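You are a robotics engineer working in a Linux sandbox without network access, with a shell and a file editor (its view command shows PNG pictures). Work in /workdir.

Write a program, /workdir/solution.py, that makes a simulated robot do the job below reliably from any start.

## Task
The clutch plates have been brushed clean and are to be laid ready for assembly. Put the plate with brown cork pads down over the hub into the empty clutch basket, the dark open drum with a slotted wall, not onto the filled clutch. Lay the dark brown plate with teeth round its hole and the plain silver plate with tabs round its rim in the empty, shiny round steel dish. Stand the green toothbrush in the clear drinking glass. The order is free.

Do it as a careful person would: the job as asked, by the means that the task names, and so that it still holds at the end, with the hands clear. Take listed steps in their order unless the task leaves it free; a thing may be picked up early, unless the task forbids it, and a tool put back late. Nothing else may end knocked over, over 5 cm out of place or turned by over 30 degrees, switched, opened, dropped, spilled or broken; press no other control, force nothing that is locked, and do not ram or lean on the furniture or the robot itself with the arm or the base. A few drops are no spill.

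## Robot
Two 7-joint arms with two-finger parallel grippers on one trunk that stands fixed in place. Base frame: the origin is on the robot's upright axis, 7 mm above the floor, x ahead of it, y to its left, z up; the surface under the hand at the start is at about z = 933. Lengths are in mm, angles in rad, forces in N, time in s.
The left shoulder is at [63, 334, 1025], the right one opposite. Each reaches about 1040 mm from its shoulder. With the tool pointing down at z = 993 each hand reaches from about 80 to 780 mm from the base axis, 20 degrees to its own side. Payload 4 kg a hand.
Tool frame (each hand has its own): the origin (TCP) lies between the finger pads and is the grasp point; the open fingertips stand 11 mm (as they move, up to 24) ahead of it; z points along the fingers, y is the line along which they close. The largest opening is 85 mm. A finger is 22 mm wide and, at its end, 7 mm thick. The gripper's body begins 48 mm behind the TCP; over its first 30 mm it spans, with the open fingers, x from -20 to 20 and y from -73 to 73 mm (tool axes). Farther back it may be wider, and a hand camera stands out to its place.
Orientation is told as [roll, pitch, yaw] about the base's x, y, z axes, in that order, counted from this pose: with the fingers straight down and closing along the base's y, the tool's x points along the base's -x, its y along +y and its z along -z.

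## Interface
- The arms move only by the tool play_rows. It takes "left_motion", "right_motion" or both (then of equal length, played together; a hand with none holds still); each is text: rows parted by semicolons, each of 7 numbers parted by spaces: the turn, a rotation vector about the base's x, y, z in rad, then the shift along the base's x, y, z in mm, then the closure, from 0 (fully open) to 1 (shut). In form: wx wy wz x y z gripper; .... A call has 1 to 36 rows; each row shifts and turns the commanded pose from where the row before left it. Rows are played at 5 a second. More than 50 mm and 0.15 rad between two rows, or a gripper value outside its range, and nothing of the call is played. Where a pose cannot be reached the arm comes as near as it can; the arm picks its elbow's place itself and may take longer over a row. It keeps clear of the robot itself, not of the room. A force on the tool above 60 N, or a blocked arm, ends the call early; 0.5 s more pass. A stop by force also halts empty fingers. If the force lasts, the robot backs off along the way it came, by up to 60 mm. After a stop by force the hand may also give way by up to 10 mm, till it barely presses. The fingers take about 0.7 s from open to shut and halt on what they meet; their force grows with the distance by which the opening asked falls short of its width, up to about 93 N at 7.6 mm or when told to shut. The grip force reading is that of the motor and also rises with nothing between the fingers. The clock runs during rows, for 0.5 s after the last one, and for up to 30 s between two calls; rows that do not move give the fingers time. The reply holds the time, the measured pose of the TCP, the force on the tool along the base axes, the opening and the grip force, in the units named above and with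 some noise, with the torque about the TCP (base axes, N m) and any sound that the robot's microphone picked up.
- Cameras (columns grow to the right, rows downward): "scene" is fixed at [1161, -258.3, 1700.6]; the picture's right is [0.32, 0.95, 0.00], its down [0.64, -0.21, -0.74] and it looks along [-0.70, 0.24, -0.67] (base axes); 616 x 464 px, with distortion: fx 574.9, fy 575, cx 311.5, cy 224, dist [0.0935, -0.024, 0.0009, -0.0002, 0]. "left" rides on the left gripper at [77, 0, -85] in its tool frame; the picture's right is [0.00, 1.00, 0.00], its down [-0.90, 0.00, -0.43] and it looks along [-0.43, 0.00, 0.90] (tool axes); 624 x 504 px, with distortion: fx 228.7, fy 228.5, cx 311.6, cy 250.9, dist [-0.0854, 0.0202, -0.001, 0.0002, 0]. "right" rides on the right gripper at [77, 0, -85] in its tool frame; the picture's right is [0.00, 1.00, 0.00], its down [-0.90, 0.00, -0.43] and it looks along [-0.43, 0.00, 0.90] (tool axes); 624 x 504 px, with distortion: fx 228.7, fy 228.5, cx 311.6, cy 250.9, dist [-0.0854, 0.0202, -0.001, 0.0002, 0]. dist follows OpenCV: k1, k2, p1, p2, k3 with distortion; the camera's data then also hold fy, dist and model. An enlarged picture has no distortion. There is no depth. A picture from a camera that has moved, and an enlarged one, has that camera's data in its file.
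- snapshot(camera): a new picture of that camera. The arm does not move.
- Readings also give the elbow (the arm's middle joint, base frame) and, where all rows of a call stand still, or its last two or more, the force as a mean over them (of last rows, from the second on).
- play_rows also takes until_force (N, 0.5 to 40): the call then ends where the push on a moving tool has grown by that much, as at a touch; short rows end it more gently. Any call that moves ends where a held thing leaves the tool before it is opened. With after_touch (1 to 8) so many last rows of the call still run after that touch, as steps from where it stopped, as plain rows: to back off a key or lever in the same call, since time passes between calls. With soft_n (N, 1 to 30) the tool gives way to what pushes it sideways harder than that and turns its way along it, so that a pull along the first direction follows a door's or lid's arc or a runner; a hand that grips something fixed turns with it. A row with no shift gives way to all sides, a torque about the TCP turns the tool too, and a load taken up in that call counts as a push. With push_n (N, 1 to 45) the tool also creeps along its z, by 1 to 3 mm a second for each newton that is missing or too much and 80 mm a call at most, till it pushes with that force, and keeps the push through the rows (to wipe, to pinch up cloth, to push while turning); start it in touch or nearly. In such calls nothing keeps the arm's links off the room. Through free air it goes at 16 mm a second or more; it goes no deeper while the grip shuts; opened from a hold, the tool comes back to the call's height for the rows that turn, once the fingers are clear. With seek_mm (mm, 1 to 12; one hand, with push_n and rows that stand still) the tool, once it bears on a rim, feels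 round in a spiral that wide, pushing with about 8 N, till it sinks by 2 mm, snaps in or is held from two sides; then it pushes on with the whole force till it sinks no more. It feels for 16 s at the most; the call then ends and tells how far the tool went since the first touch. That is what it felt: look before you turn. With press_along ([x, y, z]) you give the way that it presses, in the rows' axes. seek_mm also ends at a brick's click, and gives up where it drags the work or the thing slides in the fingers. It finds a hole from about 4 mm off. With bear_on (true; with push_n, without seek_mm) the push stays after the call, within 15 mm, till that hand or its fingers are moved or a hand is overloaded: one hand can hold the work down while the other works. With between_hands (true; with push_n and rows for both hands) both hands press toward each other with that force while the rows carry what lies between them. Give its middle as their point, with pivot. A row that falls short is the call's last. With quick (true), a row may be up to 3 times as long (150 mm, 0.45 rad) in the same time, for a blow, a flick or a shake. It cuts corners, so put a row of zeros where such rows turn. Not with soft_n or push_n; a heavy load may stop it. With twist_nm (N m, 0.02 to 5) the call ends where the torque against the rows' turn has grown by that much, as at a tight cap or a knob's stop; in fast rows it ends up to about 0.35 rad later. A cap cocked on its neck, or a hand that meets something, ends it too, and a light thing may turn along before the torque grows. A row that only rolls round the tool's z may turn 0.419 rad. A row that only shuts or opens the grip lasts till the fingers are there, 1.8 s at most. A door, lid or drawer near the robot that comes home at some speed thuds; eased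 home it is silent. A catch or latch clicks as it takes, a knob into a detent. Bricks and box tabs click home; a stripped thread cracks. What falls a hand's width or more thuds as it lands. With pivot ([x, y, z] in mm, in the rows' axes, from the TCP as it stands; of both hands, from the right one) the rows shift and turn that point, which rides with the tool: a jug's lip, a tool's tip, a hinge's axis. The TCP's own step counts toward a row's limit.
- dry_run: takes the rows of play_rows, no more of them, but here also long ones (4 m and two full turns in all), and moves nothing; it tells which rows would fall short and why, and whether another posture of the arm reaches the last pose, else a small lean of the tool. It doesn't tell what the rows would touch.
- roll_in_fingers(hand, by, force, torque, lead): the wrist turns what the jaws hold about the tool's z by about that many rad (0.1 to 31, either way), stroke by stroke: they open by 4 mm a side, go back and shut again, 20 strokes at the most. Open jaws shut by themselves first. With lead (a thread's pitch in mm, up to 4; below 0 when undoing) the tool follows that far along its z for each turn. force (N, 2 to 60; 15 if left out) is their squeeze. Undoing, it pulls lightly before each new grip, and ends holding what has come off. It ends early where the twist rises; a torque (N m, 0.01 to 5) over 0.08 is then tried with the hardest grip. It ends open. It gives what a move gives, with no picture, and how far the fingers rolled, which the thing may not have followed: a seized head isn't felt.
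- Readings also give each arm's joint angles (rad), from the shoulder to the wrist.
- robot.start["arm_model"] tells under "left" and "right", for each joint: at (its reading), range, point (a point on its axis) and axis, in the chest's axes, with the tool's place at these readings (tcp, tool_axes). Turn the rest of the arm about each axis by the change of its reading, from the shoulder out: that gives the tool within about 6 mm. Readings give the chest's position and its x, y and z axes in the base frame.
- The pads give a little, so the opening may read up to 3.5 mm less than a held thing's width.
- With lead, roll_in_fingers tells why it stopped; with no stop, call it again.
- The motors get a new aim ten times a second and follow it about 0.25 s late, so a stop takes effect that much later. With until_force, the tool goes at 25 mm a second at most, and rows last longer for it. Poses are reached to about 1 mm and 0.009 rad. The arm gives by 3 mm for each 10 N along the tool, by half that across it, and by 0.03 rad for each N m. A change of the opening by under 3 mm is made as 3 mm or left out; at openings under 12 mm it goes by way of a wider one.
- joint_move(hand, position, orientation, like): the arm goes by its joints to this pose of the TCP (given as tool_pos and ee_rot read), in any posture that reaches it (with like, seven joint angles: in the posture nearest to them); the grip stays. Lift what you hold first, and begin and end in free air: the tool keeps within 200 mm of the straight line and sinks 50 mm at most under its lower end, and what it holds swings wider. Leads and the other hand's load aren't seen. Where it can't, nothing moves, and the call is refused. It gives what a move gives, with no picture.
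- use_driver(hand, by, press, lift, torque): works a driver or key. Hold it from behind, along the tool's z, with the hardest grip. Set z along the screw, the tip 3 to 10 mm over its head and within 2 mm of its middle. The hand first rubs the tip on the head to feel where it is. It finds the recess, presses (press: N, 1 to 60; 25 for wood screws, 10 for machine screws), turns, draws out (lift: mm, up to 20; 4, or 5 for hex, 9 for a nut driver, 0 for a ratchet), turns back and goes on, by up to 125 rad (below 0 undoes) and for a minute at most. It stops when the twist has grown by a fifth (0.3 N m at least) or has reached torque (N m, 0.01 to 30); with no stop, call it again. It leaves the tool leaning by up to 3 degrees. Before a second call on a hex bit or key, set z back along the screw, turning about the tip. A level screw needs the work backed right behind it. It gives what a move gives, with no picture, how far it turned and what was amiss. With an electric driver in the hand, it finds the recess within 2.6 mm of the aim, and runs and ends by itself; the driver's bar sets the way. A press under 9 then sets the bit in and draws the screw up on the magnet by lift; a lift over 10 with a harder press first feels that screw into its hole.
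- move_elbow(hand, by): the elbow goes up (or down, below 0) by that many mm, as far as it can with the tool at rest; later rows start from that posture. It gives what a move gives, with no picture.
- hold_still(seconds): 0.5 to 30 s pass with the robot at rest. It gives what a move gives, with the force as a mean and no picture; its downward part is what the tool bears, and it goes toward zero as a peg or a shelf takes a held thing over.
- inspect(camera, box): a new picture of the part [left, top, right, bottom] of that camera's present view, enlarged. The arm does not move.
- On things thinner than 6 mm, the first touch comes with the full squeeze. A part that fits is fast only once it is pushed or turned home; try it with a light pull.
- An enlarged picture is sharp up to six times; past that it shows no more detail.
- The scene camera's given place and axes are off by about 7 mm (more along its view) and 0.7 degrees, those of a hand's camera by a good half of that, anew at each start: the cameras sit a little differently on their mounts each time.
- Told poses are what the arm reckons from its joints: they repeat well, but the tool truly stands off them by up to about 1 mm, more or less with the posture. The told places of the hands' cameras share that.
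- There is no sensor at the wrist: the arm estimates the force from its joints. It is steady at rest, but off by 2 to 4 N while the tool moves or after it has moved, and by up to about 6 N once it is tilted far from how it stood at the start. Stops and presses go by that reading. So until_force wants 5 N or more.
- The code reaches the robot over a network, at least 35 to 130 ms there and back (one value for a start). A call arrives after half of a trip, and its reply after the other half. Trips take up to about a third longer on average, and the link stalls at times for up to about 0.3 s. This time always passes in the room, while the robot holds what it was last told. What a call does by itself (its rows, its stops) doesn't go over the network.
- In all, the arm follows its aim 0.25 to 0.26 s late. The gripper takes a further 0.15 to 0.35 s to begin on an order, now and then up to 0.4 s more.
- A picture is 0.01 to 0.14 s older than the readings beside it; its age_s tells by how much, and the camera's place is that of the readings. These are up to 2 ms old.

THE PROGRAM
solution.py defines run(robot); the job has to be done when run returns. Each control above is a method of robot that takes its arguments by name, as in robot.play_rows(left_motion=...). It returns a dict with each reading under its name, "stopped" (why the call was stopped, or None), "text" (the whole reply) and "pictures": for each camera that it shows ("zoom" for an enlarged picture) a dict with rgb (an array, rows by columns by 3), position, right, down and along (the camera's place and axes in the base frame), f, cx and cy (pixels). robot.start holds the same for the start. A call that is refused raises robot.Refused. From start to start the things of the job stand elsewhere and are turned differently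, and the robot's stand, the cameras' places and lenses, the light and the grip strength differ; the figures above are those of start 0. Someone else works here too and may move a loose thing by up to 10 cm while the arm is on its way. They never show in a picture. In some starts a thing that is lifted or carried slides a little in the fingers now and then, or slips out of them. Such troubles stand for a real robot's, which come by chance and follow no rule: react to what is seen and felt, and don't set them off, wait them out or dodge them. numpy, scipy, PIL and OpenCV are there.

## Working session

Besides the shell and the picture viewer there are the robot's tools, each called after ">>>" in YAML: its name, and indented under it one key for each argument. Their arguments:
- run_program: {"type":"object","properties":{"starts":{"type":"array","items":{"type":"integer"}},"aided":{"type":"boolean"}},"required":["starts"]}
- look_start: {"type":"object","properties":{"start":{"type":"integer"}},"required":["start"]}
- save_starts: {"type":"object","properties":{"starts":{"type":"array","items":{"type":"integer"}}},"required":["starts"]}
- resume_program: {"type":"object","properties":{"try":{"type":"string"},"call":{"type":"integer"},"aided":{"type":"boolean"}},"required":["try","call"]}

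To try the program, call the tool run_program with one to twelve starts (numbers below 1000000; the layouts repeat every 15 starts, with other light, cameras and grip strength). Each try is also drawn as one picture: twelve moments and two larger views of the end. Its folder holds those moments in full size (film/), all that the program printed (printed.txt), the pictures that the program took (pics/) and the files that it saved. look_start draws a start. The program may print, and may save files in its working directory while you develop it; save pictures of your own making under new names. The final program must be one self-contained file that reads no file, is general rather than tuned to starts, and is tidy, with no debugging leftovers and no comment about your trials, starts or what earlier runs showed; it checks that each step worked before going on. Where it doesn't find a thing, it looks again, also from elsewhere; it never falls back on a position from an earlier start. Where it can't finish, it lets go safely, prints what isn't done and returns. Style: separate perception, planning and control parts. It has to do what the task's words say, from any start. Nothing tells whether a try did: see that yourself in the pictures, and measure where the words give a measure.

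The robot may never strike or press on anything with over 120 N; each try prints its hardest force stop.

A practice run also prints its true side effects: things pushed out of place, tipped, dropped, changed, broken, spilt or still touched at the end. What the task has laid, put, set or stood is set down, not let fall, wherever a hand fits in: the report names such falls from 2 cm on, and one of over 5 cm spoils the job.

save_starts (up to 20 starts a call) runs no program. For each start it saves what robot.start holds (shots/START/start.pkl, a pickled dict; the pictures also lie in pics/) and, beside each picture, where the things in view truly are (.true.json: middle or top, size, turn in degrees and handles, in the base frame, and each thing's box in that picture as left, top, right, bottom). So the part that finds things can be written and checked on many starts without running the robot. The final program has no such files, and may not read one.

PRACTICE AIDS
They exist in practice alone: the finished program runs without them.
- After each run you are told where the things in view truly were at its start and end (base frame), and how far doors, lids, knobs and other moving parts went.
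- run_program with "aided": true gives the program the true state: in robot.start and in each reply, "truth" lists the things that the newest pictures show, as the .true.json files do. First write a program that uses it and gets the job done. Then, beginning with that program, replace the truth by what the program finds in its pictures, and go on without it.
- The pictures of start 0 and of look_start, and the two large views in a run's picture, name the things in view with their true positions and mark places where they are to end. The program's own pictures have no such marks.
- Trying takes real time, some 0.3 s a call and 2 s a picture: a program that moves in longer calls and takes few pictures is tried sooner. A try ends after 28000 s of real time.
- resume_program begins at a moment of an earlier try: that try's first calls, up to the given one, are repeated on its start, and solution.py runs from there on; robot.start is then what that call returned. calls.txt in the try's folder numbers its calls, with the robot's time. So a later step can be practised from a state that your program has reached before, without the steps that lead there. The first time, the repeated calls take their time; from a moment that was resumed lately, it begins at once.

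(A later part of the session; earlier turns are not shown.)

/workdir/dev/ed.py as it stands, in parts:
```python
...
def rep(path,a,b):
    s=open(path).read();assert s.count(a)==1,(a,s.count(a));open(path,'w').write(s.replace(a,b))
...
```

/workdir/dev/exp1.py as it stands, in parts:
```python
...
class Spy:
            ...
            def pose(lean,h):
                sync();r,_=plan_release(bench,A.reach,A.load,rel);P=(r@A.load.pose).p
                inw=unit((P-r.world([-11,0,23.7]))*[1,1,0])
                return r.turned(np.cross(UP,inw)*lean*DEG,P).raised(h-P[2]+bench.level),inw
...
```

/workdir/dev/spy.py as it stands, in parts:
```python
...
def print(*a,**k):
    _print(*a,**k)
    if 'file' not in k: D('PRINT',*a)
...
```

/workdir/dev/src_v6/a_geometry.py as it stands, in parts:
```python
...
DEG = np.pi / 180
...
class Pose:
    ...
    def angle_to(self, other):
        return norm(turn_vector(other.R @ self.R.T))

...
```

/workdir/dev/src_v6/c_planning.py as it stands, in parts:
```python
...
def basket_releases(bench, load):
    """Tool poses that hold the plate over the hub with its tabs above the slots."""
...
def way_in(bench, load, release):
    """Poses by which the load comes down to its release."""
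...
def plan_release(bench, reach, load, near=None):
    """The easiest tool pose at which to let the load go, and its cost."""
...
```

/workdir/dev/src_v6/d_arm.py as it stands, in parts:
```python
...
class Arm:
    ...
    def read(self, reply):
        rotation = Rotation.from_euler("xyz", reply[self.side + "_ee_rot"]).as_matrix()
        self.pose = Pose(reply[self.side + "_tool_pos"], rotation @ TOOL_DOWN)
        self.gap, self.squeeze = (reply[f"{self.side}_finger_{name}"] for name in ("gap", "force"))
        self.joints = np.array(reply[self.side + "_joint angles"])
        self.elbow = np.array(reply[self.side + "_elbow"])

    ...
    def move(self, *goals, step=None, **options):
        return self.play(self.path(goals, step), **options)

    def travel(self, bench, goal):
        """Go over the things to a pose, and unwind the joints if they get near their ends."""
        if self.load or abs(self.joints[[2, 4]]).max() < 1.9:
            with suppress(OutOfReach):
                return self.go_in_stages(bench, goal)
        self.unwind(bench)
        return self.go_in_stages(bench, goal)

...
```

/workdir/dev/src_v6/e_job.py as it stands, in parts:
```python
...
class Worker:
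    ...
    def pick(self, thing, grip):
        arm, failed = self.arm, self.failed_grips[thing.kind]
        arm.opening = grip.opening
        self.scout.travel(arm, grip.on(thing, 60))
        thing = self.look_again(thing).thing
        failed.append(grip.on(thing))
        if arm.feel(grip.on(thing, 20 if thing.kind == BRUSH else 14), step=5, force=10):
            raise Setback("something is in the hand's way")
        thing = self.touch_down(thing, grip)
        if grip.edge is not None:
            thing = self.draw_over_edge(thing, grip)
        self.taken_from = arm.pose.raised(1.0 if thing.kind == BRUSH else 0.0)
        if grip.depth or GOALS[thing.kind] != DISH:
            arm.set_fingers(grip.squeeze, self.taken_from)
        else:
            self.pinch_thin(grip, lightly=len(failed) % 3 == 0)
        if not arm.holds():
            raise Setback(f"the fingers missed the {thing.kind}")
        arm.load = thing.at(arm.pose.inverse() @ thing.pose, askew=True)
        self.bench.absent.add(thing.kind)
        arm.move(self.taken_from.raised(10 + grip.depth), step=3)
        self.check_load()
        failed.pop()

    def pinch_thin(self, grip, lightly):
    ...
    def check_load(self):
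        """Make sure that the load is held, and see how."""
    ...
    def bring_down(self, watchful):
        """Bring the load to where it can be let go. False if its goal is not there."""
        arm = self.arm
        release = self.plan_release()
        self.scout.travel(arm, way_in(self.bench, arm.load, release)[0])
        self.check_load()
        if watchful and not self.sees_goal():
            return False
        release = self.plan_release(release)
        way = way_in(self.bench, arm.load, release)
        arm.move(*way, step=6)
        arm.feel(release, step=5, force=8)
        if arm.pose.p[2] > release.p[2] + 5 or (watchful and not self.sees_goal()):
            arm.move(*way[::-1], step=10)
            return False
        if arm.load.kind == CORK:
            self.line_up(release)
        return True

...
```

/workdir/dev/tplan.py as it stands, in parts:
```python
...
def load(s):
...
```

```bash
cd /workdir && grep -n -B12 -A14 "blocked" runs/038_start5/debug.txt | cut -c1-200 | head -70; echo ------; grep -v "recognis\|follow\|goal" runs/038_start118/debug.txt | cut -c1-200 | head -70
```

```text
72-293.8 #215   recognis [sight] sup 0.92 vis 1.00 cork p 588,64,964 t22 s0.969 E -0.6,-0.3,-1.0 y-2 T22
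73-296.5 #217   recognis [look_again] sup 0.84 vis 0.60 cork p 588,64,965 t22 s0.969 E -0.9,-0.9,-0.9 y-2 T22
74-299.4 #219   recognis [look_again] sup 0.87 vis 0.61 cork p 588,64,965 t22 s0.969 E -0.9,-0.7,-0.6 y-2 T22
75-304.0 #223  touch left pitch 27 cork p 588,64,965 t22 s0.969 E -0.9,-0.7,-0.6 y-2 T22
76-307.5 #226   follow [check_load] sup 0.89 vis 0.59 cork p 585,64,976 t26 s0.969 E -1.3,-0.3,-1.5 y-1 T27
77-307.5 #226 picked gap 20.4 force 39.6
78-314.6 #229   ! move_elbow None [('left hand out of reach, approached as far as the a', 'row 1')]
79-314.6 #230   follow [check_load] sup 0.99 vis 0.59 cork p 518,55,1009 t12 s0.969 E -0.3,0.4,-1.3 y1 T12
80-314.6 #231   goal clutch 517,53,948 t0 s0.948 E -0.5,-0.1,0.2 y-0 T0 
81-317.4 #234   goal clutch 517,53,948 t0 s0.948 E -0.6,-0.2,0.2 y-0 T0 
82-317.4 #235   follow [check_load] sup 1.00 vis 0.57 cork p 517,53,991 t0 s0.969 E -0.8,0.1,-0.3 y-0 T0
83-320.0 #239   follow [check_load] sup 1.00 vis 0.58 cork p 516,53,992 t0 s0.969 E -1.0,0.5,-0.6 y-0 T0
84:325.9 #240   ! play_rows stopped in row 1 (left hand): the arm was blocked (upper arm on someth [('the left upper arm leant on something, up to 70 N', ''), ('hardest press of base, trunk or arm so 
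85:325.9 #240 PRINT cork plate: stopped in row 1 (left hand): the arm was blocked (upper arm on something outside)
86-331.1 #242   ! move_elbow None [('left hand out of reach, approached as far as the a', 'row 1'), ('hardest press of base, trunk or arm so far', '69 N'), ('stops so far', '1')]
87-337.5 #245 let go cork p 585,65,964 t0 s0.969 E -2.3,-0.8,-1.3 y-4 T22
88-340.9 #248   recognis [sight] sup 1.00 vis 1.00 cork p 586,65,965 t22 s0.969 E -1.3,-0.1,-0.8 y-2 T22
89-343.1 #250   recognis [look_again] sup 0.99 vis 0.61 cork p 586,65,965 t22 s0.969 E -1.6,-0.5,-0.9 y-2 T22
90-346.0 #252   recognis [look_again] sup 1.00 vis 0.63 cork p 586,65,965 t22 s0.969 E -1.6,-0.9,-0.6 y-2 T22
91-350.8 #256  touch left pitch 30 cork p 586,65,965 t22 s0.969 E -1.6,-0.9,-0.6 y-2 T22
92-354.3 #259   follow [check_load] sup 0.97 vis 0.59 cork p 586,66,978 t21 s0.969 E -1.2,-0.7,-1.0 y-2 T21
93-354.3 #259 picked gap 20.4 force 40.0
94-358.6 #262   follow [check_load] sup 1.00 vis 0.59 cork p 517,54,1009 t0 s0.969 E -0.3,0.2,-0.3 y0 T0
95-358.6 #263   goal clutch 517,53,948 t0 s0.948 E -0.5,-0.2,0.2 y-0 T0 
96-361.2 #266   goal clutch 517,53,948 t0 s0.948 E -0.6,-0.3,0.2 y-0 T0 
97-361.2 #267   follow [check_load] sup 0.99 vis 0.60 cork p 517,53,992 t0 s0.969 E -0.2,-0.1,-0.1 y0 T0
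98-364.0 #271   follow [check_load] sup 0.99 vis 0.59 cork p 517,53,992 t0 s0.969 E -0.0,-0.1,-0.2 y1 T1
99-366.9 #275   follow [check_load] sup 0.99 vis 0.59 cork p 517,53,992 t0 s0.969 E -0.9,0.4,-0.0 y0 T0
------
 62.1 #42 level clutch 534,120,936 t0 s0.997 E -0.5,-0.1,0.1 y-0 T0 [(array([-0.7,  2.3,  9.3]), array([-1. ,  0.1, -0.4]))]
 67.0 #47  block [493.5 297.5 936.1] 2 [64.5 64.5 55.2] [([497.0, 299.0, 961.0], -87.0)]
 70.8 #51  block [472.7 -82.7 936.1] 2 [80.8 45.8 46.2] [([474.0, -82.0, 959.0], 3.0)]
 76.7 #57  block [493.6 297.6 936.1] 2 [64.5 64.5 54.6] [([497.0, 299.0, 961.0], -87.0)]
 96.0 #72  touch left pitch 30 tabbed 467,289,986 t0 s1.029 E 0.0,1.0,0.1 y-0 T0
109.8 #85  drawn depth 7.0 tabbed 448,289,986 t0 s1.030 E 0.6,0.8,0.1 y0 T0 margin [16.2]
112.9 #88 picked gap 22.1 force 31.6
127.7 #92 PRINT tabbed plate: FORCED DROP at 27
129.2 #93 let go tabbed 680,110,983 t0 s1.030 E -18.3,26.9,33.0 y0 T0
137.7 #104  block [472.2 -83.2 936.1] 2 [80.8 45.8 46.4] [([474.0, -82.0, 959.0], 3.0)]
150.2 #113  touch left pitch 30 toothe 472,-82,980 t0 s1.012 E -1.2,-0.4,-0.4 y-0 T0
200.7 #162  drawn depth 5.9 toothe 476,-48,980 t0 s1.016 E -1.1,-0.8,-0.4 y-0 T0 margin [12.0]
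204.5 #165 picked gap 26.9 force 32.6
214.5 #168 PRINT toothed plate: FORCED DROP at 69
216.1 #169 let go toothe 631,60,978 t0 s1.016 E 38.1,25.7,42.1 y6 T0
240.6 #189  touch left pitch 45 toothe 592,35,935 t0 s1.015 E -0.3,0.5,-0.2 y-0 T0
243.4 #191   ! play_rows stopped in row 5 (left hand): the held thing left the tool; the comman []
243.4 #191 PRINT toothed plate: stopped in row 5 (left hand): the held thing left the tool
245.0 #192 let go toothe 591,35,935 t0 s1.015 E -9.4,-6.5,-1.0 y-2 T0
262.0 #206  touch left pitch 51 toothe 599,42,935 t0 s1.015 E -1.0,0.8,-0.3 y-0 T0
263.2 #207 PRINT toothed plate: the fingers missed the toothed plate
280.6 #221  touch left pitch 51 toothe 600,42,935 t0 s1.015 E -0.2,0.8,-0.4 y-0 T0
316.8 #243   ! play_rows stopped in row 4 (left hand): the held thing left the tool; the comman []
316.8 #243 PRINT toothed plate: stopped in row 4 (left hand): the held thing left the tool
318.2 #244 let go toothe 601,42,934 t0 s1.015 E -0.4,-1.5,-1.3 y4 T0
335.6 #258  touch left pitch 45 toothe 601,44,935 t0 s1.013 E -0.5,0.9,-0.2 y0 T0
339.1 #260   ! play_rows stopped in row 5 (left hand): the held thing left the tool; the comman []
339.1 #260 PRINT toothed plate: stopped in row 5 (left hand): the held thing left the tool
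340.6 #261 let go toothe 601,45,935 t0 s1.013 E -7.7,-5.1,-0.9 y-1 T0
376.2 #286   ! move_elbow None [('right hand out of reach, approached as far as the ', 'row 1')]
378.6 #289 level clutch 533,122,936 t0 s0.991 E -0.1,-0.2,0.3 y0 T0 [(array([-0.7,  2.3,  9.3]), array([-1. ,  0.1, -0.4])), (array([ 2.8,  1.8, -0.1]), array([ 2.6, -2.7,  0.6]))]
391.1 #297   ! move_elbow None [('right hand out of reach, approached as far as the ', 'row 1')]
400.4 #305  touch right pitch 57 toothe 608,50,935 t0 s0.996 E -0.4,-0.9,-0.3 y-1 T0
403.3 #308 picked gap 21.8 force 30.5
413.1 #314   ! play_rows stopped in row 5 (right hand): the held thing left the tool; the comma []
413.1 #314 PRINT toothed plate: stopped in row 5 (right hand): the held thing left the tool
414.6 #315 let go toothe 696,-161,932 t0 s0.996 E 8.1,15.9,-21.2 y-2 T4
421.7 #322   UNREAL steel  728,100,935 t0 s1.018 E 1.7,-0.3,-0.2 y0 T0
445.6 #339  touch right pitch 32 toothe 687,-175,955 t4 s0.996 E -0.4,1.0,1.2 y-1 T3
449.3 #342 picked gap 26.9 force 30.8
459.9 #349 let go toothe 728,104,959 t0 s0.996 E 3.1,8.9,2.0 y7 T5
481.4 #367  touch right pitch 45 cork p 740,269,935 t0 s1.009 E -0.6,-0.7,-0.4 y-1 T0
485.0 #370 picked gap 21.1 force 50.8
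497.3 #374 PRINT cork plate: FORCED DROP at 19
498.9 #375 let go cork p 549,132,934 t0 s1.009 E -16.6,-51.4,-20.9 y-6 T21
523.0 #393  touch right pitch 28 cork p 565,184,952 t20 s1.009 E -0.9,0.5,-2.1 y-0 T21
527.1 #396 picked gap 21.8 force 51.6
541.6 #413 let go cork p 533,122,983 t0 s1.009 E 0.4,-0.2,45.0 y-1 T0
551.9 #419 PRINT Done.
551.9 #419 cpu 68.220308244
```

View /workdir/runs/038_start118/film.png

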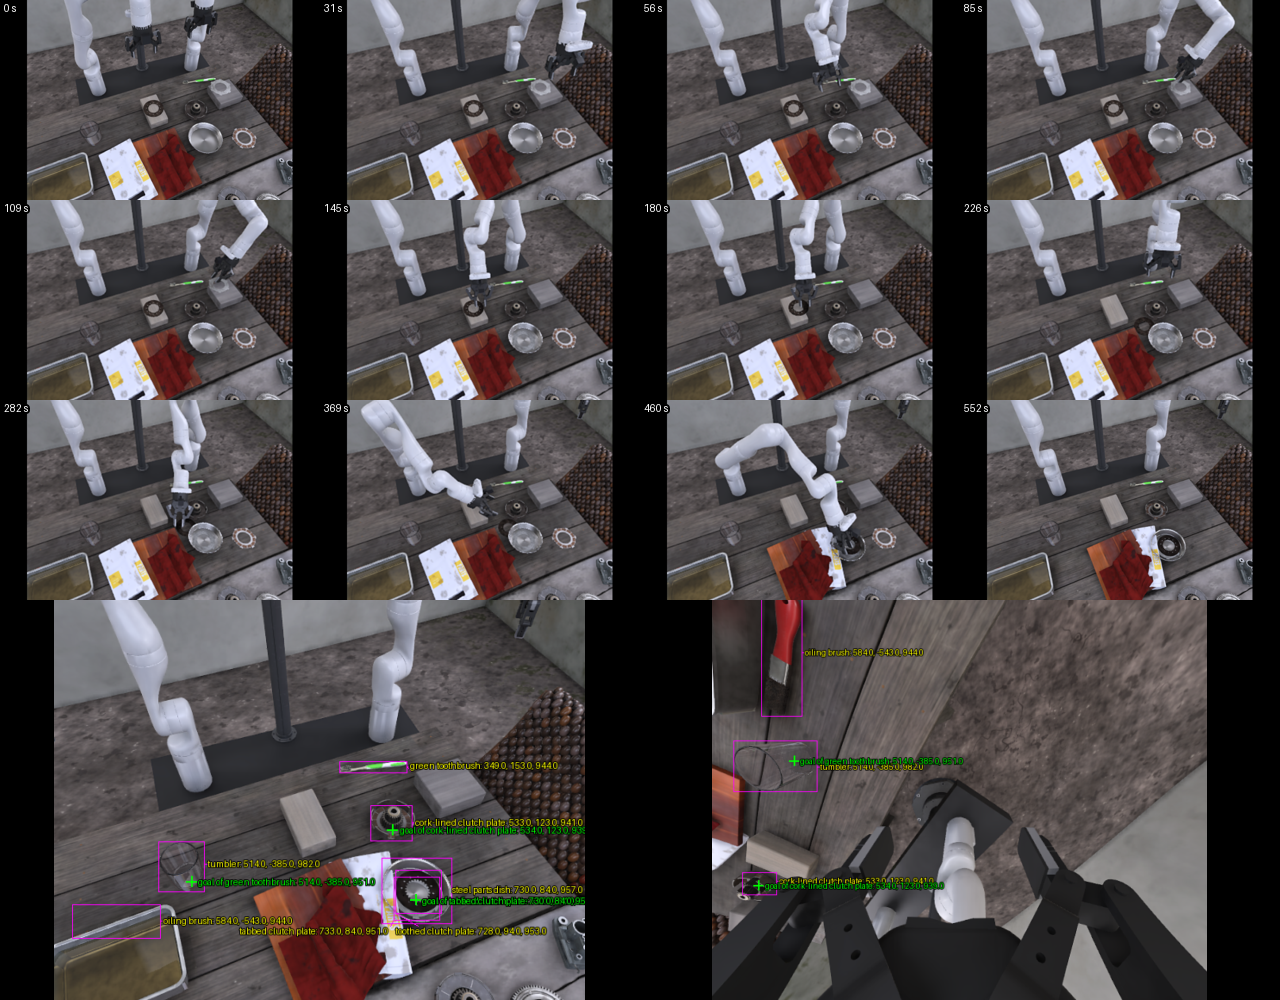

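```bash
cd /workdir && ls runs/038_start118/film runs/038_start118/pics | tr '\n' ' ' | cut -c1-3000; echo; sed -n 284,352p runs/038_start118/calls.txt | cut -c1-150; cat dev/sheet.py; cat dev/tr.py
```

```text
runs/038_start118/film: 00_0s.png 01_31s.png 02_56s.png 03_85s.png 04_109s.png 05_145s.png 06_180s.png 07_226s.png 08_282s.png 09_369s.png 10_460s.png 11_552s.png  runs/038_start118/pics: 000_left.json 000_left.png 000_right.json 000_right.png 000_scene.json 000_scene.png 011_zoom.json 011_zoom.png 012_zoom.json 012_zoom.png 014_zoom.json 014_zoom.png 015_zoom.json 015_zoom.png 017_zoom.json 017_zoom.png 018_zoom.json 018_zoom.png 020_zoom.json 020_zoom.png 021_zoom.json 021_zoom.png 023_zoom.json 023_zoom.png 026_zoom.json 026_zoom.png 028_zoom.json 028_zoom.png 029_zoom.json 029_zoom.png 030_zoom.json 030_zoom.png 033_zoom.json 033_zoom.png 034_zoom.json 034_zoom.png 036_zoom.json 036_zoom.png 040_zoom.json 040_zoom.png 042_zoom.json 042_zoom.png 046_zoom.json 046_zoom.png 048_zoom.json 048_zoom.png 051_zoom.json 051_zoom.png 054_zoom.json 054_zoom.png 056_zoom.json 056_zoom.png 059_zoom.json 059_zoom.png 061_zoom.json 061_zoom.png 064_zoom.json 064_zoom.png 066_zoom.json 066_zoom.png 068_zoom.json 068_zoom.png 072_zoom.json 072_zoom.png 074_zoom.json 074_zoom.png 089_zoom.json 089_zoom.png 097_zoom.json 097_zoom.png 105_zoom.json 105_zoom.png 115_zoom.json 115_zoom.png 117_zoom.json 117_zoom.png 119_zoom.json 119_zoom.png 122_zoom.json 122_zoom.png 124_zoom.json 124_zoom.png 126_zoom.json 126_zoom.png 128_zoom.json 128_zoom.png 136_zoom.json 136_zoom.png 144_zoom.json 144_zoom.png 152_zoom.json 152_zoom.png 160_zoom.json 160_zoom.png 168_zoom.json 168_zoom.png 175_zoom.json 175_zoom.png 183_zoom.json 183_zoom.png 192_zoom.json 192_zoom.png 200_zoom.json 200_zoom.png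 202_zoom.json 202_zoom.png 204_zoom.json 204_zoom.png 205_zoom.json 205_zoom.png 207_zoom.json 207_zoom.png 209_zoom.json 209_zoom.png 211_zoom.json 211_zoom.png 213_zoom.json 213_zoom.png 225_zoom.json 225_zoom.png 227_zoom.json 227_zoom.png 230_zoom.json 230_zoom.png 232_zoom.json 232_zoom.png 242_zoom.json 242_zoom.png 244_zoom.json 244_zoom.png 246_zoom.json 246_zoom.png 248_zoom.json 248_zoom.png 282_zoom.json 282_zoom.png 284_zoom.json 284_zoom.png 286_zoom.json 286_zoom.png 288_zoom.json 288_zoom.png 300_zoom.json 300_zoom.png 302_zoom.json 302_zoom.png 304_zoom.json 304_zoom.png 305_zoom.json 305_zoom.png 307_zoom.json 307_zoom.png 309_zoom.json 309_zoom.png 317_zoom.json 317_zoom.png 320_zoom.json 320_zoom.png 322_zoom.json 322_zoom.png 325_zoom.json 325_zoom.png 327_zoom.json 327_zoom.png 330_zoom.json 330_zoom.png 332_zoom.json 332_zoom.png 337_zoom.json 337_zoom.png 339_zoom.json 339_zoom.png 347_zoom.json 347_zoom.png 349_zoom.json 349_zoom.png 350_zoom.json 350_zoom.png 353_zoom.json 353_zoom.png 357_zoom.json 357_zoom.png 359_zoom.json 359_zoom.png 360_zoom.json 360_zoom.png 362_zoom.json 362_zoom.png 364_zoom.json 364_zoom.png 365_zoom.json 365_zoom.png 367_zoom.json 367_zoom.png 369_zoom.json 369_zoom.png 371_zoom.json 371_zoom.png 374_zoom.json 374_zoom.png 376_zoom.json 376_zoom.png 383_zoom.json 383_zoom.png 385_zoom.json 385_zoom.png 386_zoom.json 386_zoom.png 

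284 371.7 s inspect
285 373.9 s play_rows
286 376.2 s move_elbow
287 376.2 s inspect
288 378.6 s play_rows
289 378.7 s inspect
290 380.4 s play_rows
291 381.9 s play_rows
292 382.0 s inspect
293 383.4 s play_rows
294 383.5 s inspect
295 387.0 s play_rows
296 389.2 s play_rows
297 391.1 s move_elbow
298 391.2 s inspect
299 393.8 s play_rows
300 393.9 s inspect
301 394.9 s play_rows
302 395.7 s play_rows
303 396.6 s play_rows
304 398.8 s play_rows
305 400.4 s play_rows
306 401.7 s play_rows
307 403.3 s play_rows
308 403.4 s inspect
309 406.8 s play_rows
310 406.9 s inspect
311 406.9 s inspect
312 411.3 s play_rows
313 411.4 s inspect
314 413.1 s play_rows
315 414.6 s play_rows
316 417.0 s play_rows
317 417.0 s inspect
318 418.6 s play_rows
319 418.7 s inspect
320 419.2 s inspect
321 421.7 s play_rows
322 421.7 s inspect
323 423.6 s play_rows
324 423.7 s inspect
325 424.2 s inspect
326 426.8 s play_rows
327 426.9 s inspect
328 428.9 s play_rows
329 429.0 s inspect
330 430.9 s play_rows
331 430.9 s inspect
332 436.1 s play_rows
333 436.2 s inspect
334 439.6 s play_rows
335 439.7 s inspect
336 440.7 s play_rows
337 441.7 s play_rows
338 442.6 s play_rows
339 445.6 s play_rows
340 447.4 s play_rows
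341 449.3 s play_rows
342 449.4 s inspect
343 453.4 s play_rows
344 453.5 s inspect
345 453.6 s inspect
346 456.0 s play_rows
347 458.2 s play_rows
348 458.2 s inspect
349 459.9 s play_rows
350 461.4 s play_rows
351 463.0 s play_rows
352 463.1 s inspect
import sys,glob,cv2,numpy as np,os
# usage: sheet.py run lo hi cols [out]
run,lo,hi,c=sys.argv[1],int(sys.argv[2]),int(sys.argv[3]),int(sys.argv[4])
out=sys.argv[5] if len(sys.argv)>5 else 'dev/a.png'
fs=[f for f in sorted(glob.glob(f'runs/{run}/pics/*.png')) if lo<=int(os.path.basename(f)[:3])<=hi]
w=min(500,1900//c);h=int(w*0.8)
ims=[]
for f in fs:
    im=cv2.imread(f);s=min(w/im.shape[1],h/im.shape[0]);im=cv2.resize(im,None,fx=s,fy=s,interpolation=cv2.INTER_AREA)
    t=np.zeros((h,w,3),np.uint8);t[:im.shape[0],:im.shape[1]]=im[:h,:w]
    cv2.putText(t,os.path.basename(f)[:3],(4,18),0,0.6,(0,255,255),2);ims.append(t)
while len(ims)%c: ims.append(ims[0]*0)
cv2.imwrite(out,np.vstack([np.hstack(ims[i:i+c]) for i in range(0,len(ims),c)]))
import pickle,sys,numpy as np
np.set_printoptions(precision=2,suppress=True,linewidth=200)
T=pickle.load(open(f'runs/{sys.argv[1]}/trace.pkl','rb'))
lo,hi=(int(sys.argv[2]),int(sys.argv[3])) if len(sys.argv)>3 else (0,9999)
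for t in T:
    r=t['r']
    if not lo<=t['n']<=hi: continue
    h='right' if 'right_motion' in t['kw'] or t['kw'].get('hand')=='right' else 'left'
    short=[k for k in r if 'reach' in k]
    if 'travel' in t['lab'] or short or t['call']!='play_rows':
        print(t['n'],h[0],t['call'][:5],'<'.join(x for x in t['lab'].split('<') if x not in('travel','face'))[:22].ljust(22),np.array(r[h+'_joint angles']),'el',np.int32(r[h+'_elbow']),'p',np.int32(r[h+'_tool_pos']),'SHORT' if short else '',(r['stopped'] or '')[:40])
```

```bash
cd /workdir && python3 dev/sheet.py 038_start118 300 386 6; python3 dev/tr.py 038_start118 295 352; python3 - <<'E'
import cv2,numpy as np
a=[cv2.imread(f'runs/038_start118/film/{n}.png') for n in('09_369s','10_460s','11_552s')]
print(a[0].shape)
cv2.imwrite('dev/b.png',np.hstack(a))
E
```

```text
295 r play_ go_in_stages<_drop<pic [ 0.16  0.76 -0.5   0.97 -0.11  1.34  0.79] el [ 345 -290 1331] p [ 573   17 1027]  
296 r play_ go_in_stages<_drop<pic [ 0.03  1.2  -0.83  0.52 -0.23  1.75  1.7 ] el [ 450 -325 1180] p [ 587   16 1016]  
297 r move_ go_in_stages<_drop<pic [ 0.14  1.13 -0.24  0.53 -0.73  1.83  1.84] el [ 436 -281 1206] p [ 586   17 1016] SHORT 
309 r play_ go_in_stages<_drop<bri [ 0.21  0.68 -0.17  1.38 -1.05  0.73  1.54] el [ 319 -280 1353] p [ 655   74 1031]  
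312 r play_ go_in_stages<_drop     [ 0.61  0.5   0.43  1.39 -0.49  0.83  0.55] el [ 231 -217 1392] p [ 656  -74 1037]  
314 r play_ go_in_stages<_drop     [ 0.45  0.64  0.46  0.79 -0.42  1.47  0.46] el [ 291 -225 1360] p [ 679 -127 1123]  stopped in row 5 (right hand): the held 
316 r play_ go_in_stages<_drop     [ 0.68  0.87  0.44  0.47 -0.37  1.58  0.1 ] el [ 315 -132 1294] p [ 649   56 1076]  
318 r play_ go_in_stages<_drop     [ 0.9   0.36  0.53  1.13 -0.26  1.24  0.17] el [ 158 -215 1417] p [ 557   -4 1180]  
321 r play_ go_in_stages<_drop     [ 0.56  0.68  0.31  0.93 -0.52  1.14  0.68] el [ 287 -192 1351] p [ 677   33 1077]  
323 r play_ go_in_stages<_drop     [ 0.6   0.55  0.54  0.64 -0.35  1.74  0.14] el [ 248 -208 1381] p [ 597  -94 1210]  
326 r play_ go_in_stages<_drop     [ 0.98  0.71  0.64  0.94 -0.26  1.09 -0.29] el [ 219 -102 1340] p [ 646   81 1075]  
328 r play_ go_in_stages<_drop     [ 0.76  0.7   0.43  0.95 -0.36  1.08  0.18] el [ 260 -147 1346] p [ 665   59 1060]  
330 r play_ go_in_stages<_drop     [ 0.55  0.56  0.53  1.24 -0.34  1.16  0.23] el [ 254 -218 1381] p [ 642 -176 1032]  
332 r play_ go_in_stages<_drop<pic [ 0.31  0.48  0.34  1.4  -0.51  0.82  0.81] el [ 248 -275 1397] p [ 695 -207 1043]  
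343 r play_ go_in_stages<_drop<bri [ 0.75  0.82  0.5   0.85 -0.37  1.01  0.19] el [ 291 -124 1309] p [ 725   60 1028]  
351 r play_ go_in_stages<_drop     [ 0.78  0.7   0.48  0.94 -0.39  1.09  0.2 ] el [ 260 -142 1344] p [ 665   60 1061]  
(400, 640, 3)
```

View /workdir/dev/a.png

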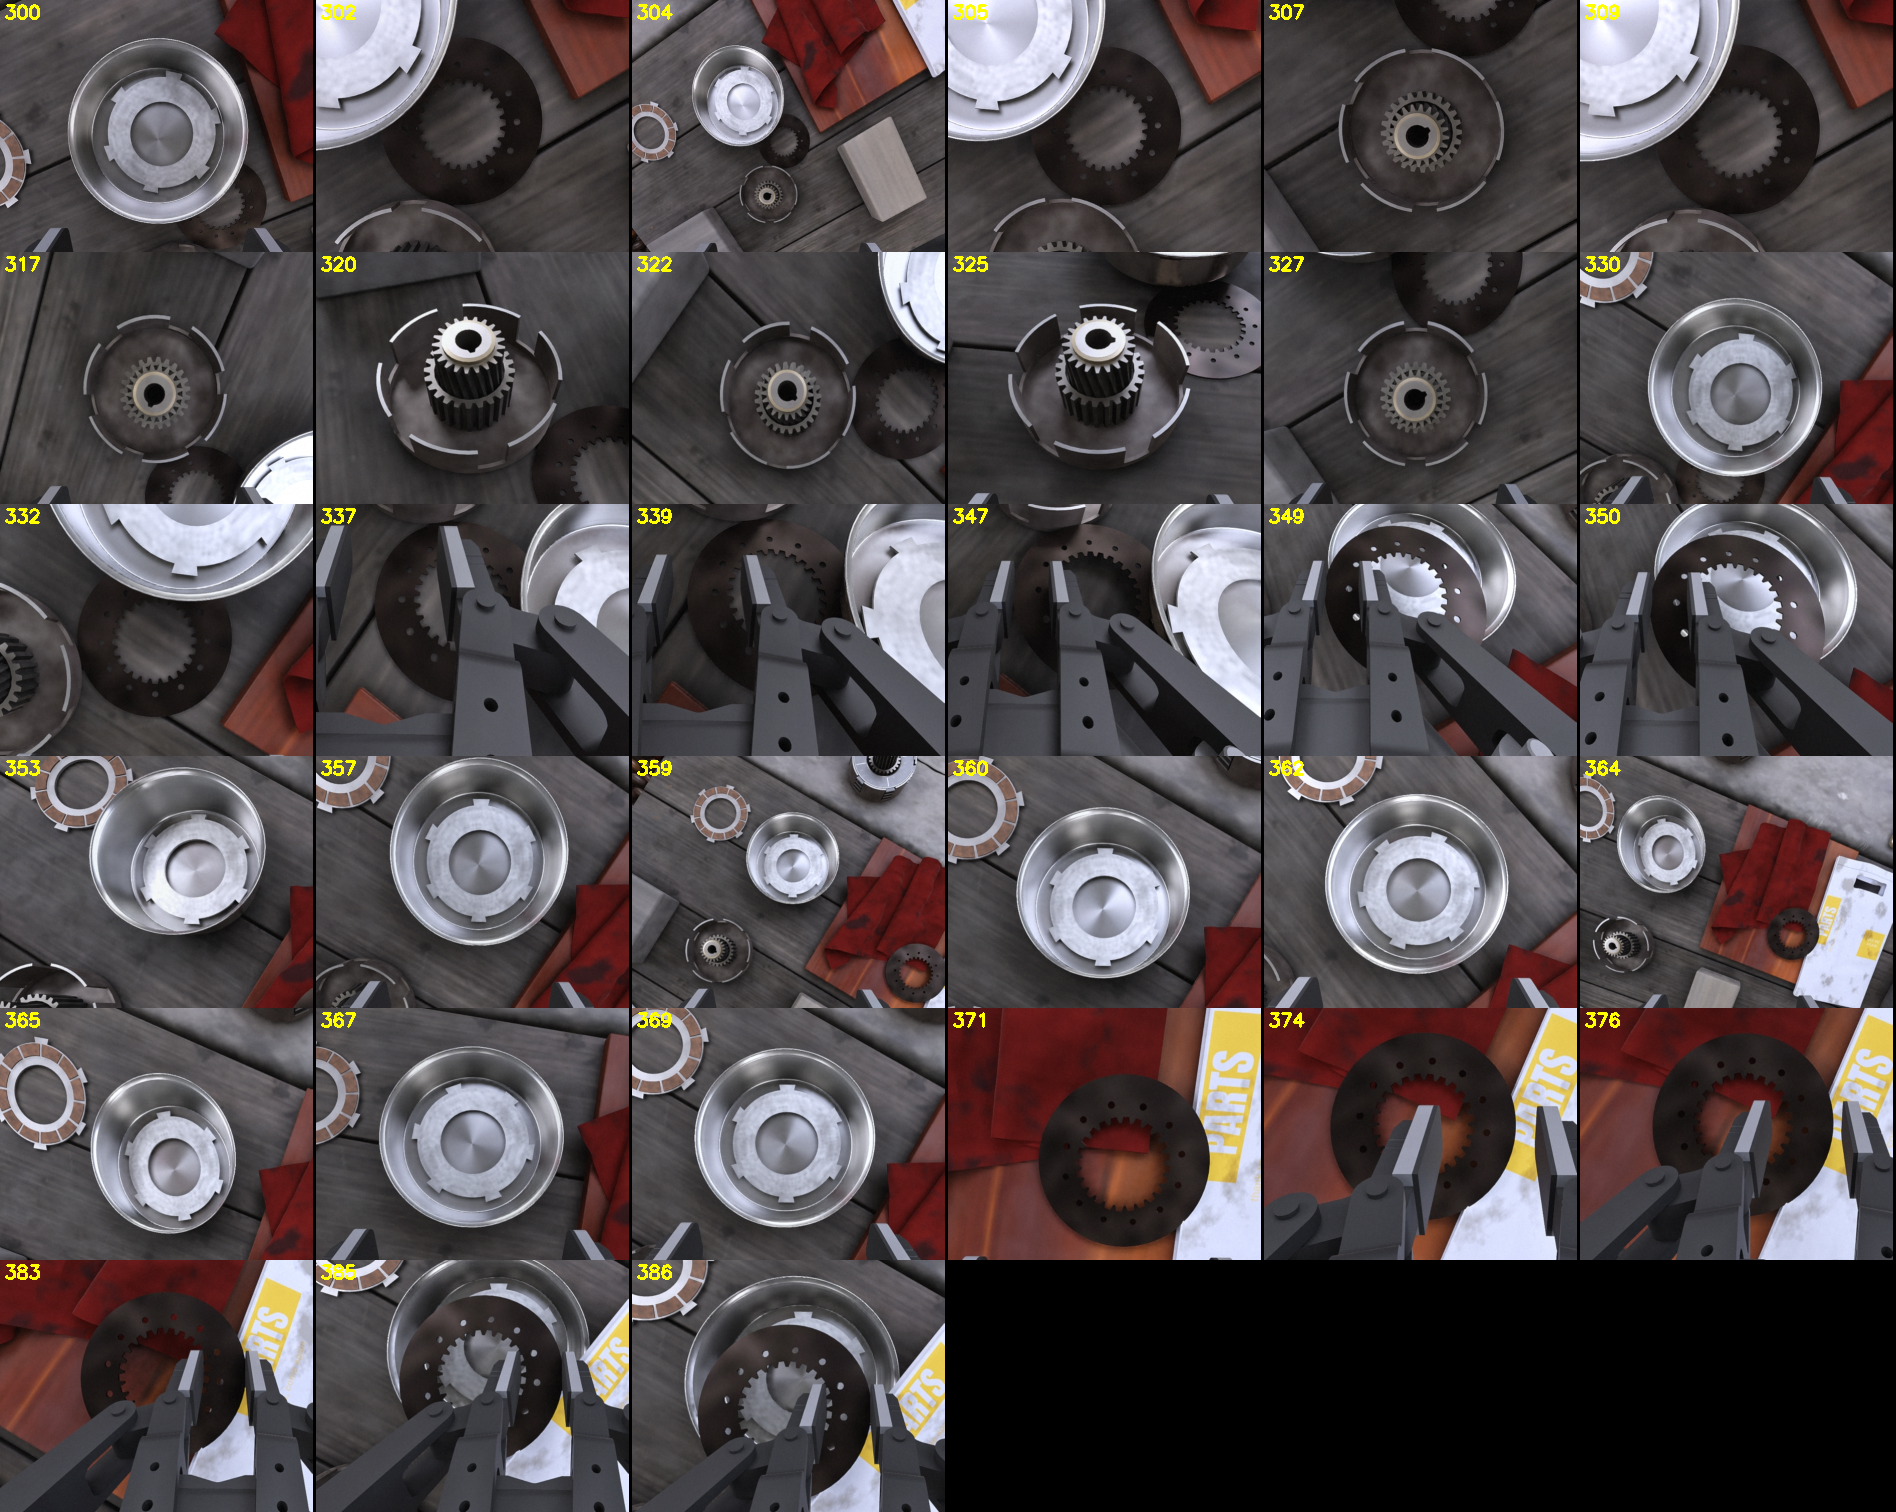

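View /workdir/dev/b.png

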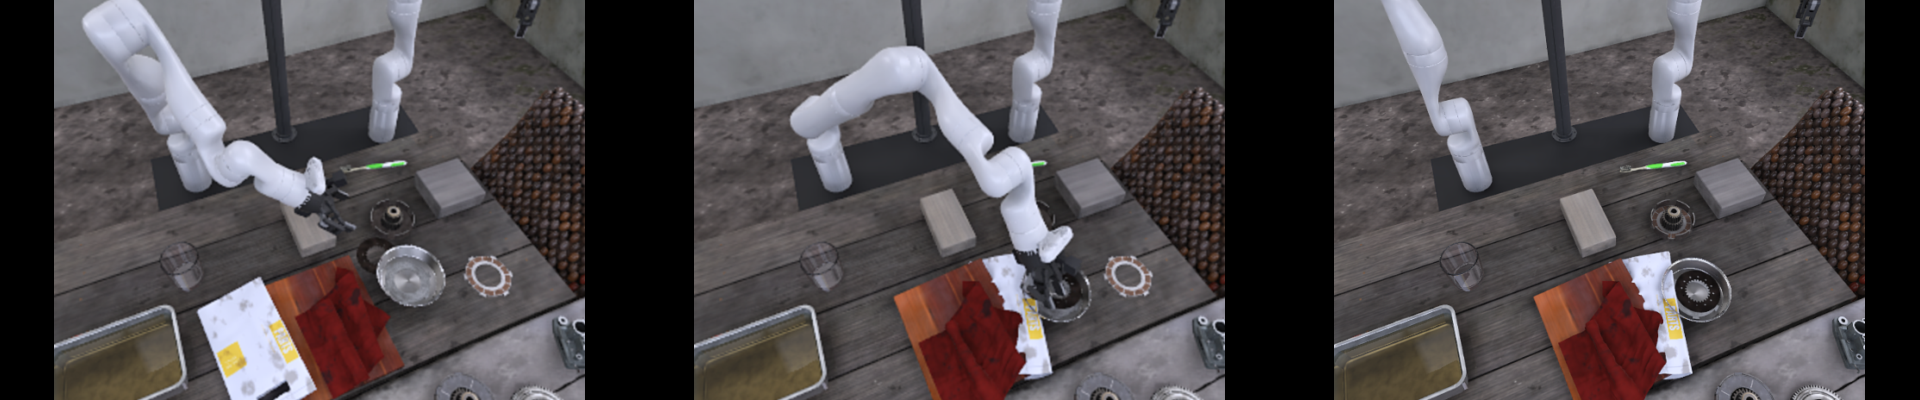

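```bash
cd /workdir && python3 - <<'E'
import pickle,numpy as np
np.set_printoptions(precision=2,suppress=True,linewidth=200)
T=pickle.load(open('runs/038_start5/trace.pkl','rb'))
for t in T:
    r=t['r']
    if 212<=t['n']<=246:
        h='left'
        print(t['n'],t['call'][:6],t['lab'][:28].ljust(28),np.array(r[h+'_joint angles']),'el',np.int32(r[h+'_elbow']),'p',np.array(r[h+'_tool_pos']),np.array(r[h+'_ee_rot']))
    if t['n'] in(239,240): print(t['kw'],r['text'][:900])
s=pickle.load(open('shots/5/start.pkl','rb'))
print(s['arm_model']['left']['range'])
E
```

```text
212 play_r go_in_stages<travel<_drop<tr [-0.35  0.46 -0.67  1.44 -0.18  1.06  1.09] el [ 229  398 1404] p [ 563.5  145.7 1066.1] [0.   0.52 1.89]
214 play_r go_in_stages<travel<_drop<tr [ 0.24  0.38 -0.34  1.38  0.15  1.15 -0.11] el [ 212  299 1416] p [ 540.2   90.9 1065.5] [0.   0.26 2.68]
216 play_r go_in_stages<travel<_drop<tr [ 0.04  0.46 -0.36  1.43 -0.03  0.84  0.01] el [ 245  327 1403] p [ 624.4  107.8 1040.4] [0.2  0.43 2.86]
218 play_r feel<pick<put_away<work_at<< [ 0.05  0.46 -0.36  1.57 -0.03  0.69  0.  ] el [ 246  327 1402] p [607.7 104.1 997.3] [0.2  0.43 2.86]
220 play_r settle<touch_down<pick<put_a [ 0.04  0.47 -0.36  1.59 -0.04  0.68  0.01] el [ 247  329 1402] p [604.4 105.1 990.6] [0.21 0.43 2.87]
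221 play_r settle<touch_down<pick<put_a [ 0.05  0.47 -0.36  1.59 -0.03  0.67  0.  ] el [ 248  327 1401] p [606.  104.4 989.7] [0.2  0.43 2.86]
222 play_r settle<touch_down<pick<put_a [ 0.05  0.46 -0.35  1.59 -0.02  0.67 -0.01] el [ 245  326 1402] p [604.6 104.5 989.7] [0.2  0.43 2.87]
223 play_r feel<touch_down<pick<put_awa [ 0.05  0.47 -0.36  1.62 -0.03  0.64  0.  ] el [ 247  327 1402] p [601.  104.2 982.8] [0.2  0.43 2.86]
224 play_r set_fingers<pick<put_away<wo [ 0.04  0.47 -0.36  1.6  -0.03  0.67  0.02] el [ 248  328 1400] p [600.8 104.1 983.7] [0.2  0.42 2.86]
225 play_r pick<put_away<work_at<<lambd [ 0.04  0.46 -0.36  1.58 -0.03  0.7   0.01] el [ 244  328 1403] p [600.8 104.5 995.8] [0.2  0.42 2.85]
227 play_r go_in_stages<travel<_drop<tr [-0.25  0.56 -0.68  1.44 -0.2   0.94  0.77] el [ 269  389 1384] p [ 580.6   83.9 1037.8] [0.23 0.55 2.24]
228 play_r go_in_stages<travel<_drop<tr [-0.43  0.83 -0.99  1.36 -0.18  1.06  1.44] el [ 335  464 1314] p [ 558.    61.1 1034.8] [0.02 0.84 1.47]
229 move_e go_in_stages<travel<_drop<tr [ 0.1   0.61  0.05  1.39 -0.9   1.35  1.93] el [ 300  310 1370] p [ 558.    61.  1034.6] [0.02 0.84 1.47]
232 play_r bring_down<place<put_away<wo [-0.02  0.67 -0.02  1.46 -1.06  1.38  2.07] el [ 323  339 1353] p [ 557.3   64.2 1031.3] [0.08 1.05 1.55]
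233 play_r feel<bring_down<place<put_aw [-0.02  0.7  -0.02  1.48 -1.06  1.36  2.11] el [ 331  340 1347] p [ 557.5   64.4 1012.8] [0.08 1.05 1.55]
236 play_r settle<line_up<bring_down<pl [-0.02  0.7  -0.02  1.48 -1.06  1.36  2.11] el [ 331  340 1347] p [ 557.2   66.  1013. ] [0.08 1.05 1.55]
237 play_r settle<line_up<bring_down<pl [-0.02  0.7  -0.02  1.48 -1.06  1.35  2.11] el [ 330  340 1347] p [ 558.5   65.1 1012.5] [0.07 1.04 1.54]
238 play_r settle<line_up<bring_down<pl [-0.02  0.7  -0.02  1.48 -1.06  1.36  2.11] el [ 330  341 1347] p [ 557.2   65.  1013.5] [0.08 1.05 1.54]
240 play_r settle<line_up<bring_down<pl [-0.62  1.26 -1.58  1.45  0.4   0.97  1.07] el [ 376  572 1159] p [ 561.    71.7 1020.9] [0.04 1.03 1.52]
{'left_motion': '0.06554 0.02612 0.10961 -4.10894 1.05038 -0.03547 0.83695;0.05888 0.02344 0.11391 -4.10894 1.05038 -0.03547 0.83695;0.05224 0.02008 0.11772 -4.10894 1.05038 -0.03547 0.83695;0.04569 0.01607 0.12102 -4.10894 1.05038 -0.03547 0.83695;0.03928 0.01145 0.12376 -4.10894 1.05038 -0.03547 0.83695;0.03308 0.00626 0.12593 -4.10894 1.05038 -0.03547 0.83695;0.02716 0.00056 0.12749 -4.10894 1.05038 -0.03547 0.83695;0.02157 -0.00559 0.12843 -4.10894 1.05038 -0.03547 0.83695;0.01637 -0.01213 0.12875 -4.10894 1.05038 -0.03547 0.83695;0.01162 -0.01901 0.12843 -4.10894 1.05038 -0.03547 0.83695;0.00735 -0.02614 0.12749 -4.10894 1.05038 -0.03547 0.83695;0.00361 -0.03345 0.12593 -4.10894 1.05038 -0.03547 0.83695;0.00044 -0.04089 0.12377 -4.10894 1.05038 -0.03547 0.83695;-0.00212 -0.04836 0.12103 -4.10894 1.05038 -0.03547 0.83695;-0.00406 -0.05580 0.11773 -4.10894 1.05038 -0.03547 0.83695;-0.00536 -0.06313 0.11392 -4.10894 1.05038 -0.03547 0.83695;-0.00600 -0.07028 0.10962 -4.10894 1.05038 -0.03547 0.83695'} clock: 325.9
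left_tool_pos: [561.0, 71.7, 1020.9]
left_ee_rot: [0.038, 1.035, 1.524]
left_force: [2.4, 1.7, 0.8]
left_torque: [-0.03, 0.05, -0.43]
left_finger_gap: 20.4
left_finger_force: 39.9
left_joint angles: [-0.621, 1.262, -1.58, 1.454, 0.398, 0.972, 1.066]
left_elbow: [376.9, 572.0, 1159.1]
right_tool_pos: [239.1, -583.5, 1217.7]
right_ee_rot: [0.004, 0.0, 2.182]
right_force: [0.3, 0.0, 1.3]
right_torque: [-0.07, -0.09, 0.05]
right_finger_gap: 85.2
right_finger_force: 0.0
right_joint angles: [-0.304, 0.0, 0.661, 1.309, 0.003, 1.834, 0.007]
right_elbow: [62.1, -338.0, 1445.9]
left joints allow a turn about the tool's z of: [2.443, -5.061]
the left upper arm leant on something, up to 70 N
chest position: [-0.1, 0.1, 1024.7]
chest axes: [[1.0, 0.0, 0.0], [0.0, 1.0, 0.0], [0.0, 0.0, 1.0]]
hardest press of base, trunk or arm so far: 69 N
stops so far: 1
stopped in row 1 (left hand): the
241 play_r go_in_stages<travel<_drop<tr [-0.58  0.86 -1.33  1.49  0.32  0.87  0.48] el [ 317  512 1302] p [ 578.7   87.1 1036.9] [0.29 0.68 2.21]
242 move_e go_in_stages<travel<_drop<tr [-0.02  0.49 -0.16  1.5  -0.73  1.04  1.27] el [ 258  340 1396] p [ 579.    86.1 1037.4] [0.29 0.68 2.21]
243 play_r go_in_stages<travel<_drop<tr [ 0.38  0.39  0.13  1.56 -0.36  0.79  0.26] el [ 212  275 1412] p [ 600.2  105.3 1022.3] [0.2  0.44 2.86]
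244 play_r feel<recover<work_at<<lambda [ 0.35  0.43  0.1   1.63 -0.4   0.68  0.31] el [ 227  273 1407] p [601.  104.8 984.4] [0.21 0.44 2.87]
245 play_r set_fingers<let_go<recover<w [ 0.36  0.43  0.1   1.64 -0.39  0.68  0.3 ] el [ 226  272 1407] p [600.9 105.  982.6] [0.2  0.44 2.86]
246 play_r recover<work_at<<lambda><run [ 0.41  0.38  0.17  1.52 -0.36  0.85  0.24] el [ 205  274 1416] p [ 600.6  105.2 1042.8] [0.2  0.44 2.86]
[[-3.05433, 3.05433], [-2.19911, 2.19911], [-3.05433, 3.05433], [0.03491, 2.53073], [-3.05433, 3.05433], [-2.04204, 2.04204], [-3.05433, 3.05433]]
```

```bash
cd /workdir && cat dev/ed.py && python3 - <<'E'
exec(open('dev/ed.py').read())
rep(E,'''            self.check_load()
            release = self.plan_release(release)
            now, wanted''','''            self.check_load()
            release = min(basket_releases(self.bench, arm.load), key=release.angle_to)
            now, wanted''')
rep(E,'''        way = way_in(self.bench, arm.load, release)
        arm.move(*way, step=6)
''','''        way = way_in(self.bench, arm.load, release)
        if arm.pose.angle_to(release) > 25 * DEG:
            self.scout.travel(arm, way[0])
        arm.move(*way, step=6)
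''')
E
cat src/a_geometry.py
```

```text
def sub(path,a,b,new):
    s=open(path).read();i=s.index(a);j=s.index(b,i) if b else len(s)
    open(path,'w').write(s[:i]+new+s[j:])
def rep(path,a,b):
    s=open(path).read();assert s.count(a)==1,(a,s.count(a));open(path,'w').write(s.replace(a,b))
A,B,C,D,E=['/workdir/src/'+n+'.py' for n in ('a_geometry','b_perception','c_planning','d_arm','e_job')]
"""Lay three clutch plates ready for assembly and stand a toothbrush in a glass.

The file has four parts: geometry, perception (outline models fitted to the hand cameras'
pictures), planning (grips and poses that are in reach and clear of the things) and control.
Lengths are in mm and angles in rad. A thing's frame lies in the middle of its underside.
"""
import itertools
from contextlib import suppress
from dataclasses import dataclass, replace

import cv2
import numpy as np
from scipy import ndimage
from scipy.optimize import least_squares
from scipy.spatial.transform import Rotation

# ======================================================================================
# Geometry
# ======================================================================================

UP = np.array([0.0, 0.0, 1.0])
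DEG = np.pi / 180

CORK, TABBED, TOOTHED = "cork plate", "tabbed plate", "toothed plate"
BASKET, DISH, GLASS, BRUSH = "clutch basket", "steel dish", "glass", "toothbrush"
PLATES = (CORK, TABBED, TOOTHED)
GOALS = {TABBED: DISH, TOOTHED: DISH, CORK: BASKET, BRUSH: GLASS}

# The things' models; each is scaled to the size at which it is seen.
WALL_TOP, HUB_TOP = 27.6, 52.3
DISH_FLOOR, GLASS_FLOOR, GLASS_TOP = 14.0, 15.0, 91.0
BRUSH_HALF, BRUSH_AXIS = 94.5, 6.0


def norm(v):
    return np.linalg.norm(v, axis=-1)


def unit(v):
    v = np.asarray(v, float)
    return v / np.maximum(norm(v), 1e-9)[..., None]


def heading(angle):
    """The level unit vector at this angle from x."""
    angle = np.asarray(angle, float)
    return np.stack([np.cos(angle), np.sin(angle), np.zeros_like(angle)], -1)


def bearing(v):
    return np.arctan2(v[..., 1], v[..., 0])


def wrap(angle, period=2 * np.pi):
    return (angle + period / 2) % period - period / 2


def turn(vector):
    return Rotation.from_rotvec(vector).as_matrix()


def turn_vector(matrix):
    return Rotation.from_matrix(matrix).as_rotvec()


def swing(a, b):
    """The shortest turn from direction a to direction b, as a rotation vector."""
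    axis = np.cross(a, b)
    return unit(axis) * np.arctan2(norm(axis), np.dot(a, b))


def axes(x, z):
    """The rotation whose third axis is z and whose first comes nearest to x."""
    z = unit(z)
    x = unit(x - z * np.dot(x, z))
    return np.stack([x, np.cross(z, x), z], 1)


class Pose:
    def __init__(self, p, R=None):
        self.p = np.array(p, float)
        self.R = np.eye(3) if R is None else np.array(R, float)

    def __matmul__(self, other):
        return Pose(self.world(other.p), self.R @ other.R)

    def inverse(self):
        return Pose(-self.p @ self.R, self.R.T)

    def world(self, points):
        return np.asarray(points, float) @ self.R.T + self.p

    def local(self, points):
        return (np.asarray(points, float) - self.p) @ self.R

    def moved(self, shift):
        return Pose(self.p + shift, self.R)

    def raised(self, height):
        return self.moved(UP * height)

    def turned(self, vector, about):
        R = turn(vector)
        return Pose(about + R @ (self.p - about), R @ self.R)

    def flat(self):
        return Pose(self.p, turn(UP * self.yaw))

    def angle_to(self, other):
        return norm(turn_vector(other.R @ self.R.T))

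    def apart(self, other):
        """Roughly how far a hand moves from one pose to the other."""
        return norm(other.p - self.p) + 100 * self.angle_to(other)

    @property
    def yaw(self):
        return bearing(self.R[:, 0])

    @property
    def tilt(self):
        return norm(swing(UP, self.R[:, 2]))


@dataclass
class Thing:
    """Where something is, how large against its model, and whether it may lie askew."""

    kind: str
    pose: Pose
    scale: float = 1.0
    askew: bool = False

    @property
    def p(self):
        return self.pose.p

    def at(self, pose, **changes):
        return replace(self, pose=pose, **changes)


def fingertip(gap):
    """How far the fingertips stand ahead of the tool's origin at this opening."""
    return np.sqrt(57.5 ** 2 - (gap / 2 - 5.7) ** 2) - 33.4


def hand_balls(gap, webbed=True):
    """The hand as balls (x, y, z, radius) in the tool frame: its fingers, and all the rest.

    webbed fills the hollow in the back of each finger, to be on the safe side.
    """

    def bar(a, b, radius, xs):
        count = 2 + int(norm(np.subtract(a, b)) / max(radius, 5.0))
        return [(x, side * y, z, radius) for y, z in np.linspace(a, b, count)
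                for x in xs for side in (-1, 1)]

    y, z = gap / 2, fingertip(gap)
    pivot, heel = (y + 7.5, z - 44.7), (y + 25.5, z - 51.2)
    fingers = (bar((y, z), (y, z - 37), 0, np.linspace(-11, 11, 5))
               + bar((y + 7, z), (y + 7, z - 37), 0, np.linspace(-11, 11, 5))
               + bar((y + 7.5, z - 10), heel if webbed else pivot, 6, (-3, 3)))
    rest = (bar(pivot, (13.2, -78), 6.5, (-15, 0, 15))
            + bar(pivot, heel, 6.5, (0,))
            + bar(heel, (55 + gap / 12, -64 - gap / 3.6), 6.5, (-9, 9))
            + bar((0, -60), (31, -60), 12, (-12, 0, 12))
            + bar((0, -80), (50, -80), 14, (-14, 0, 14))
            + bar((0, -74), (11, -74), 8, (-47, -35))
            + bar((0, -90), (5, -100), 14, (-40,))
            + bar((0, -98), (0, -125), 19, (83,))
            + bar((0, -150), (22, -150), 26, (52,))
            + bar((0, -130), (0, -310), 47, (0,)))
    return np.array(fingers), np.array(rest)
```

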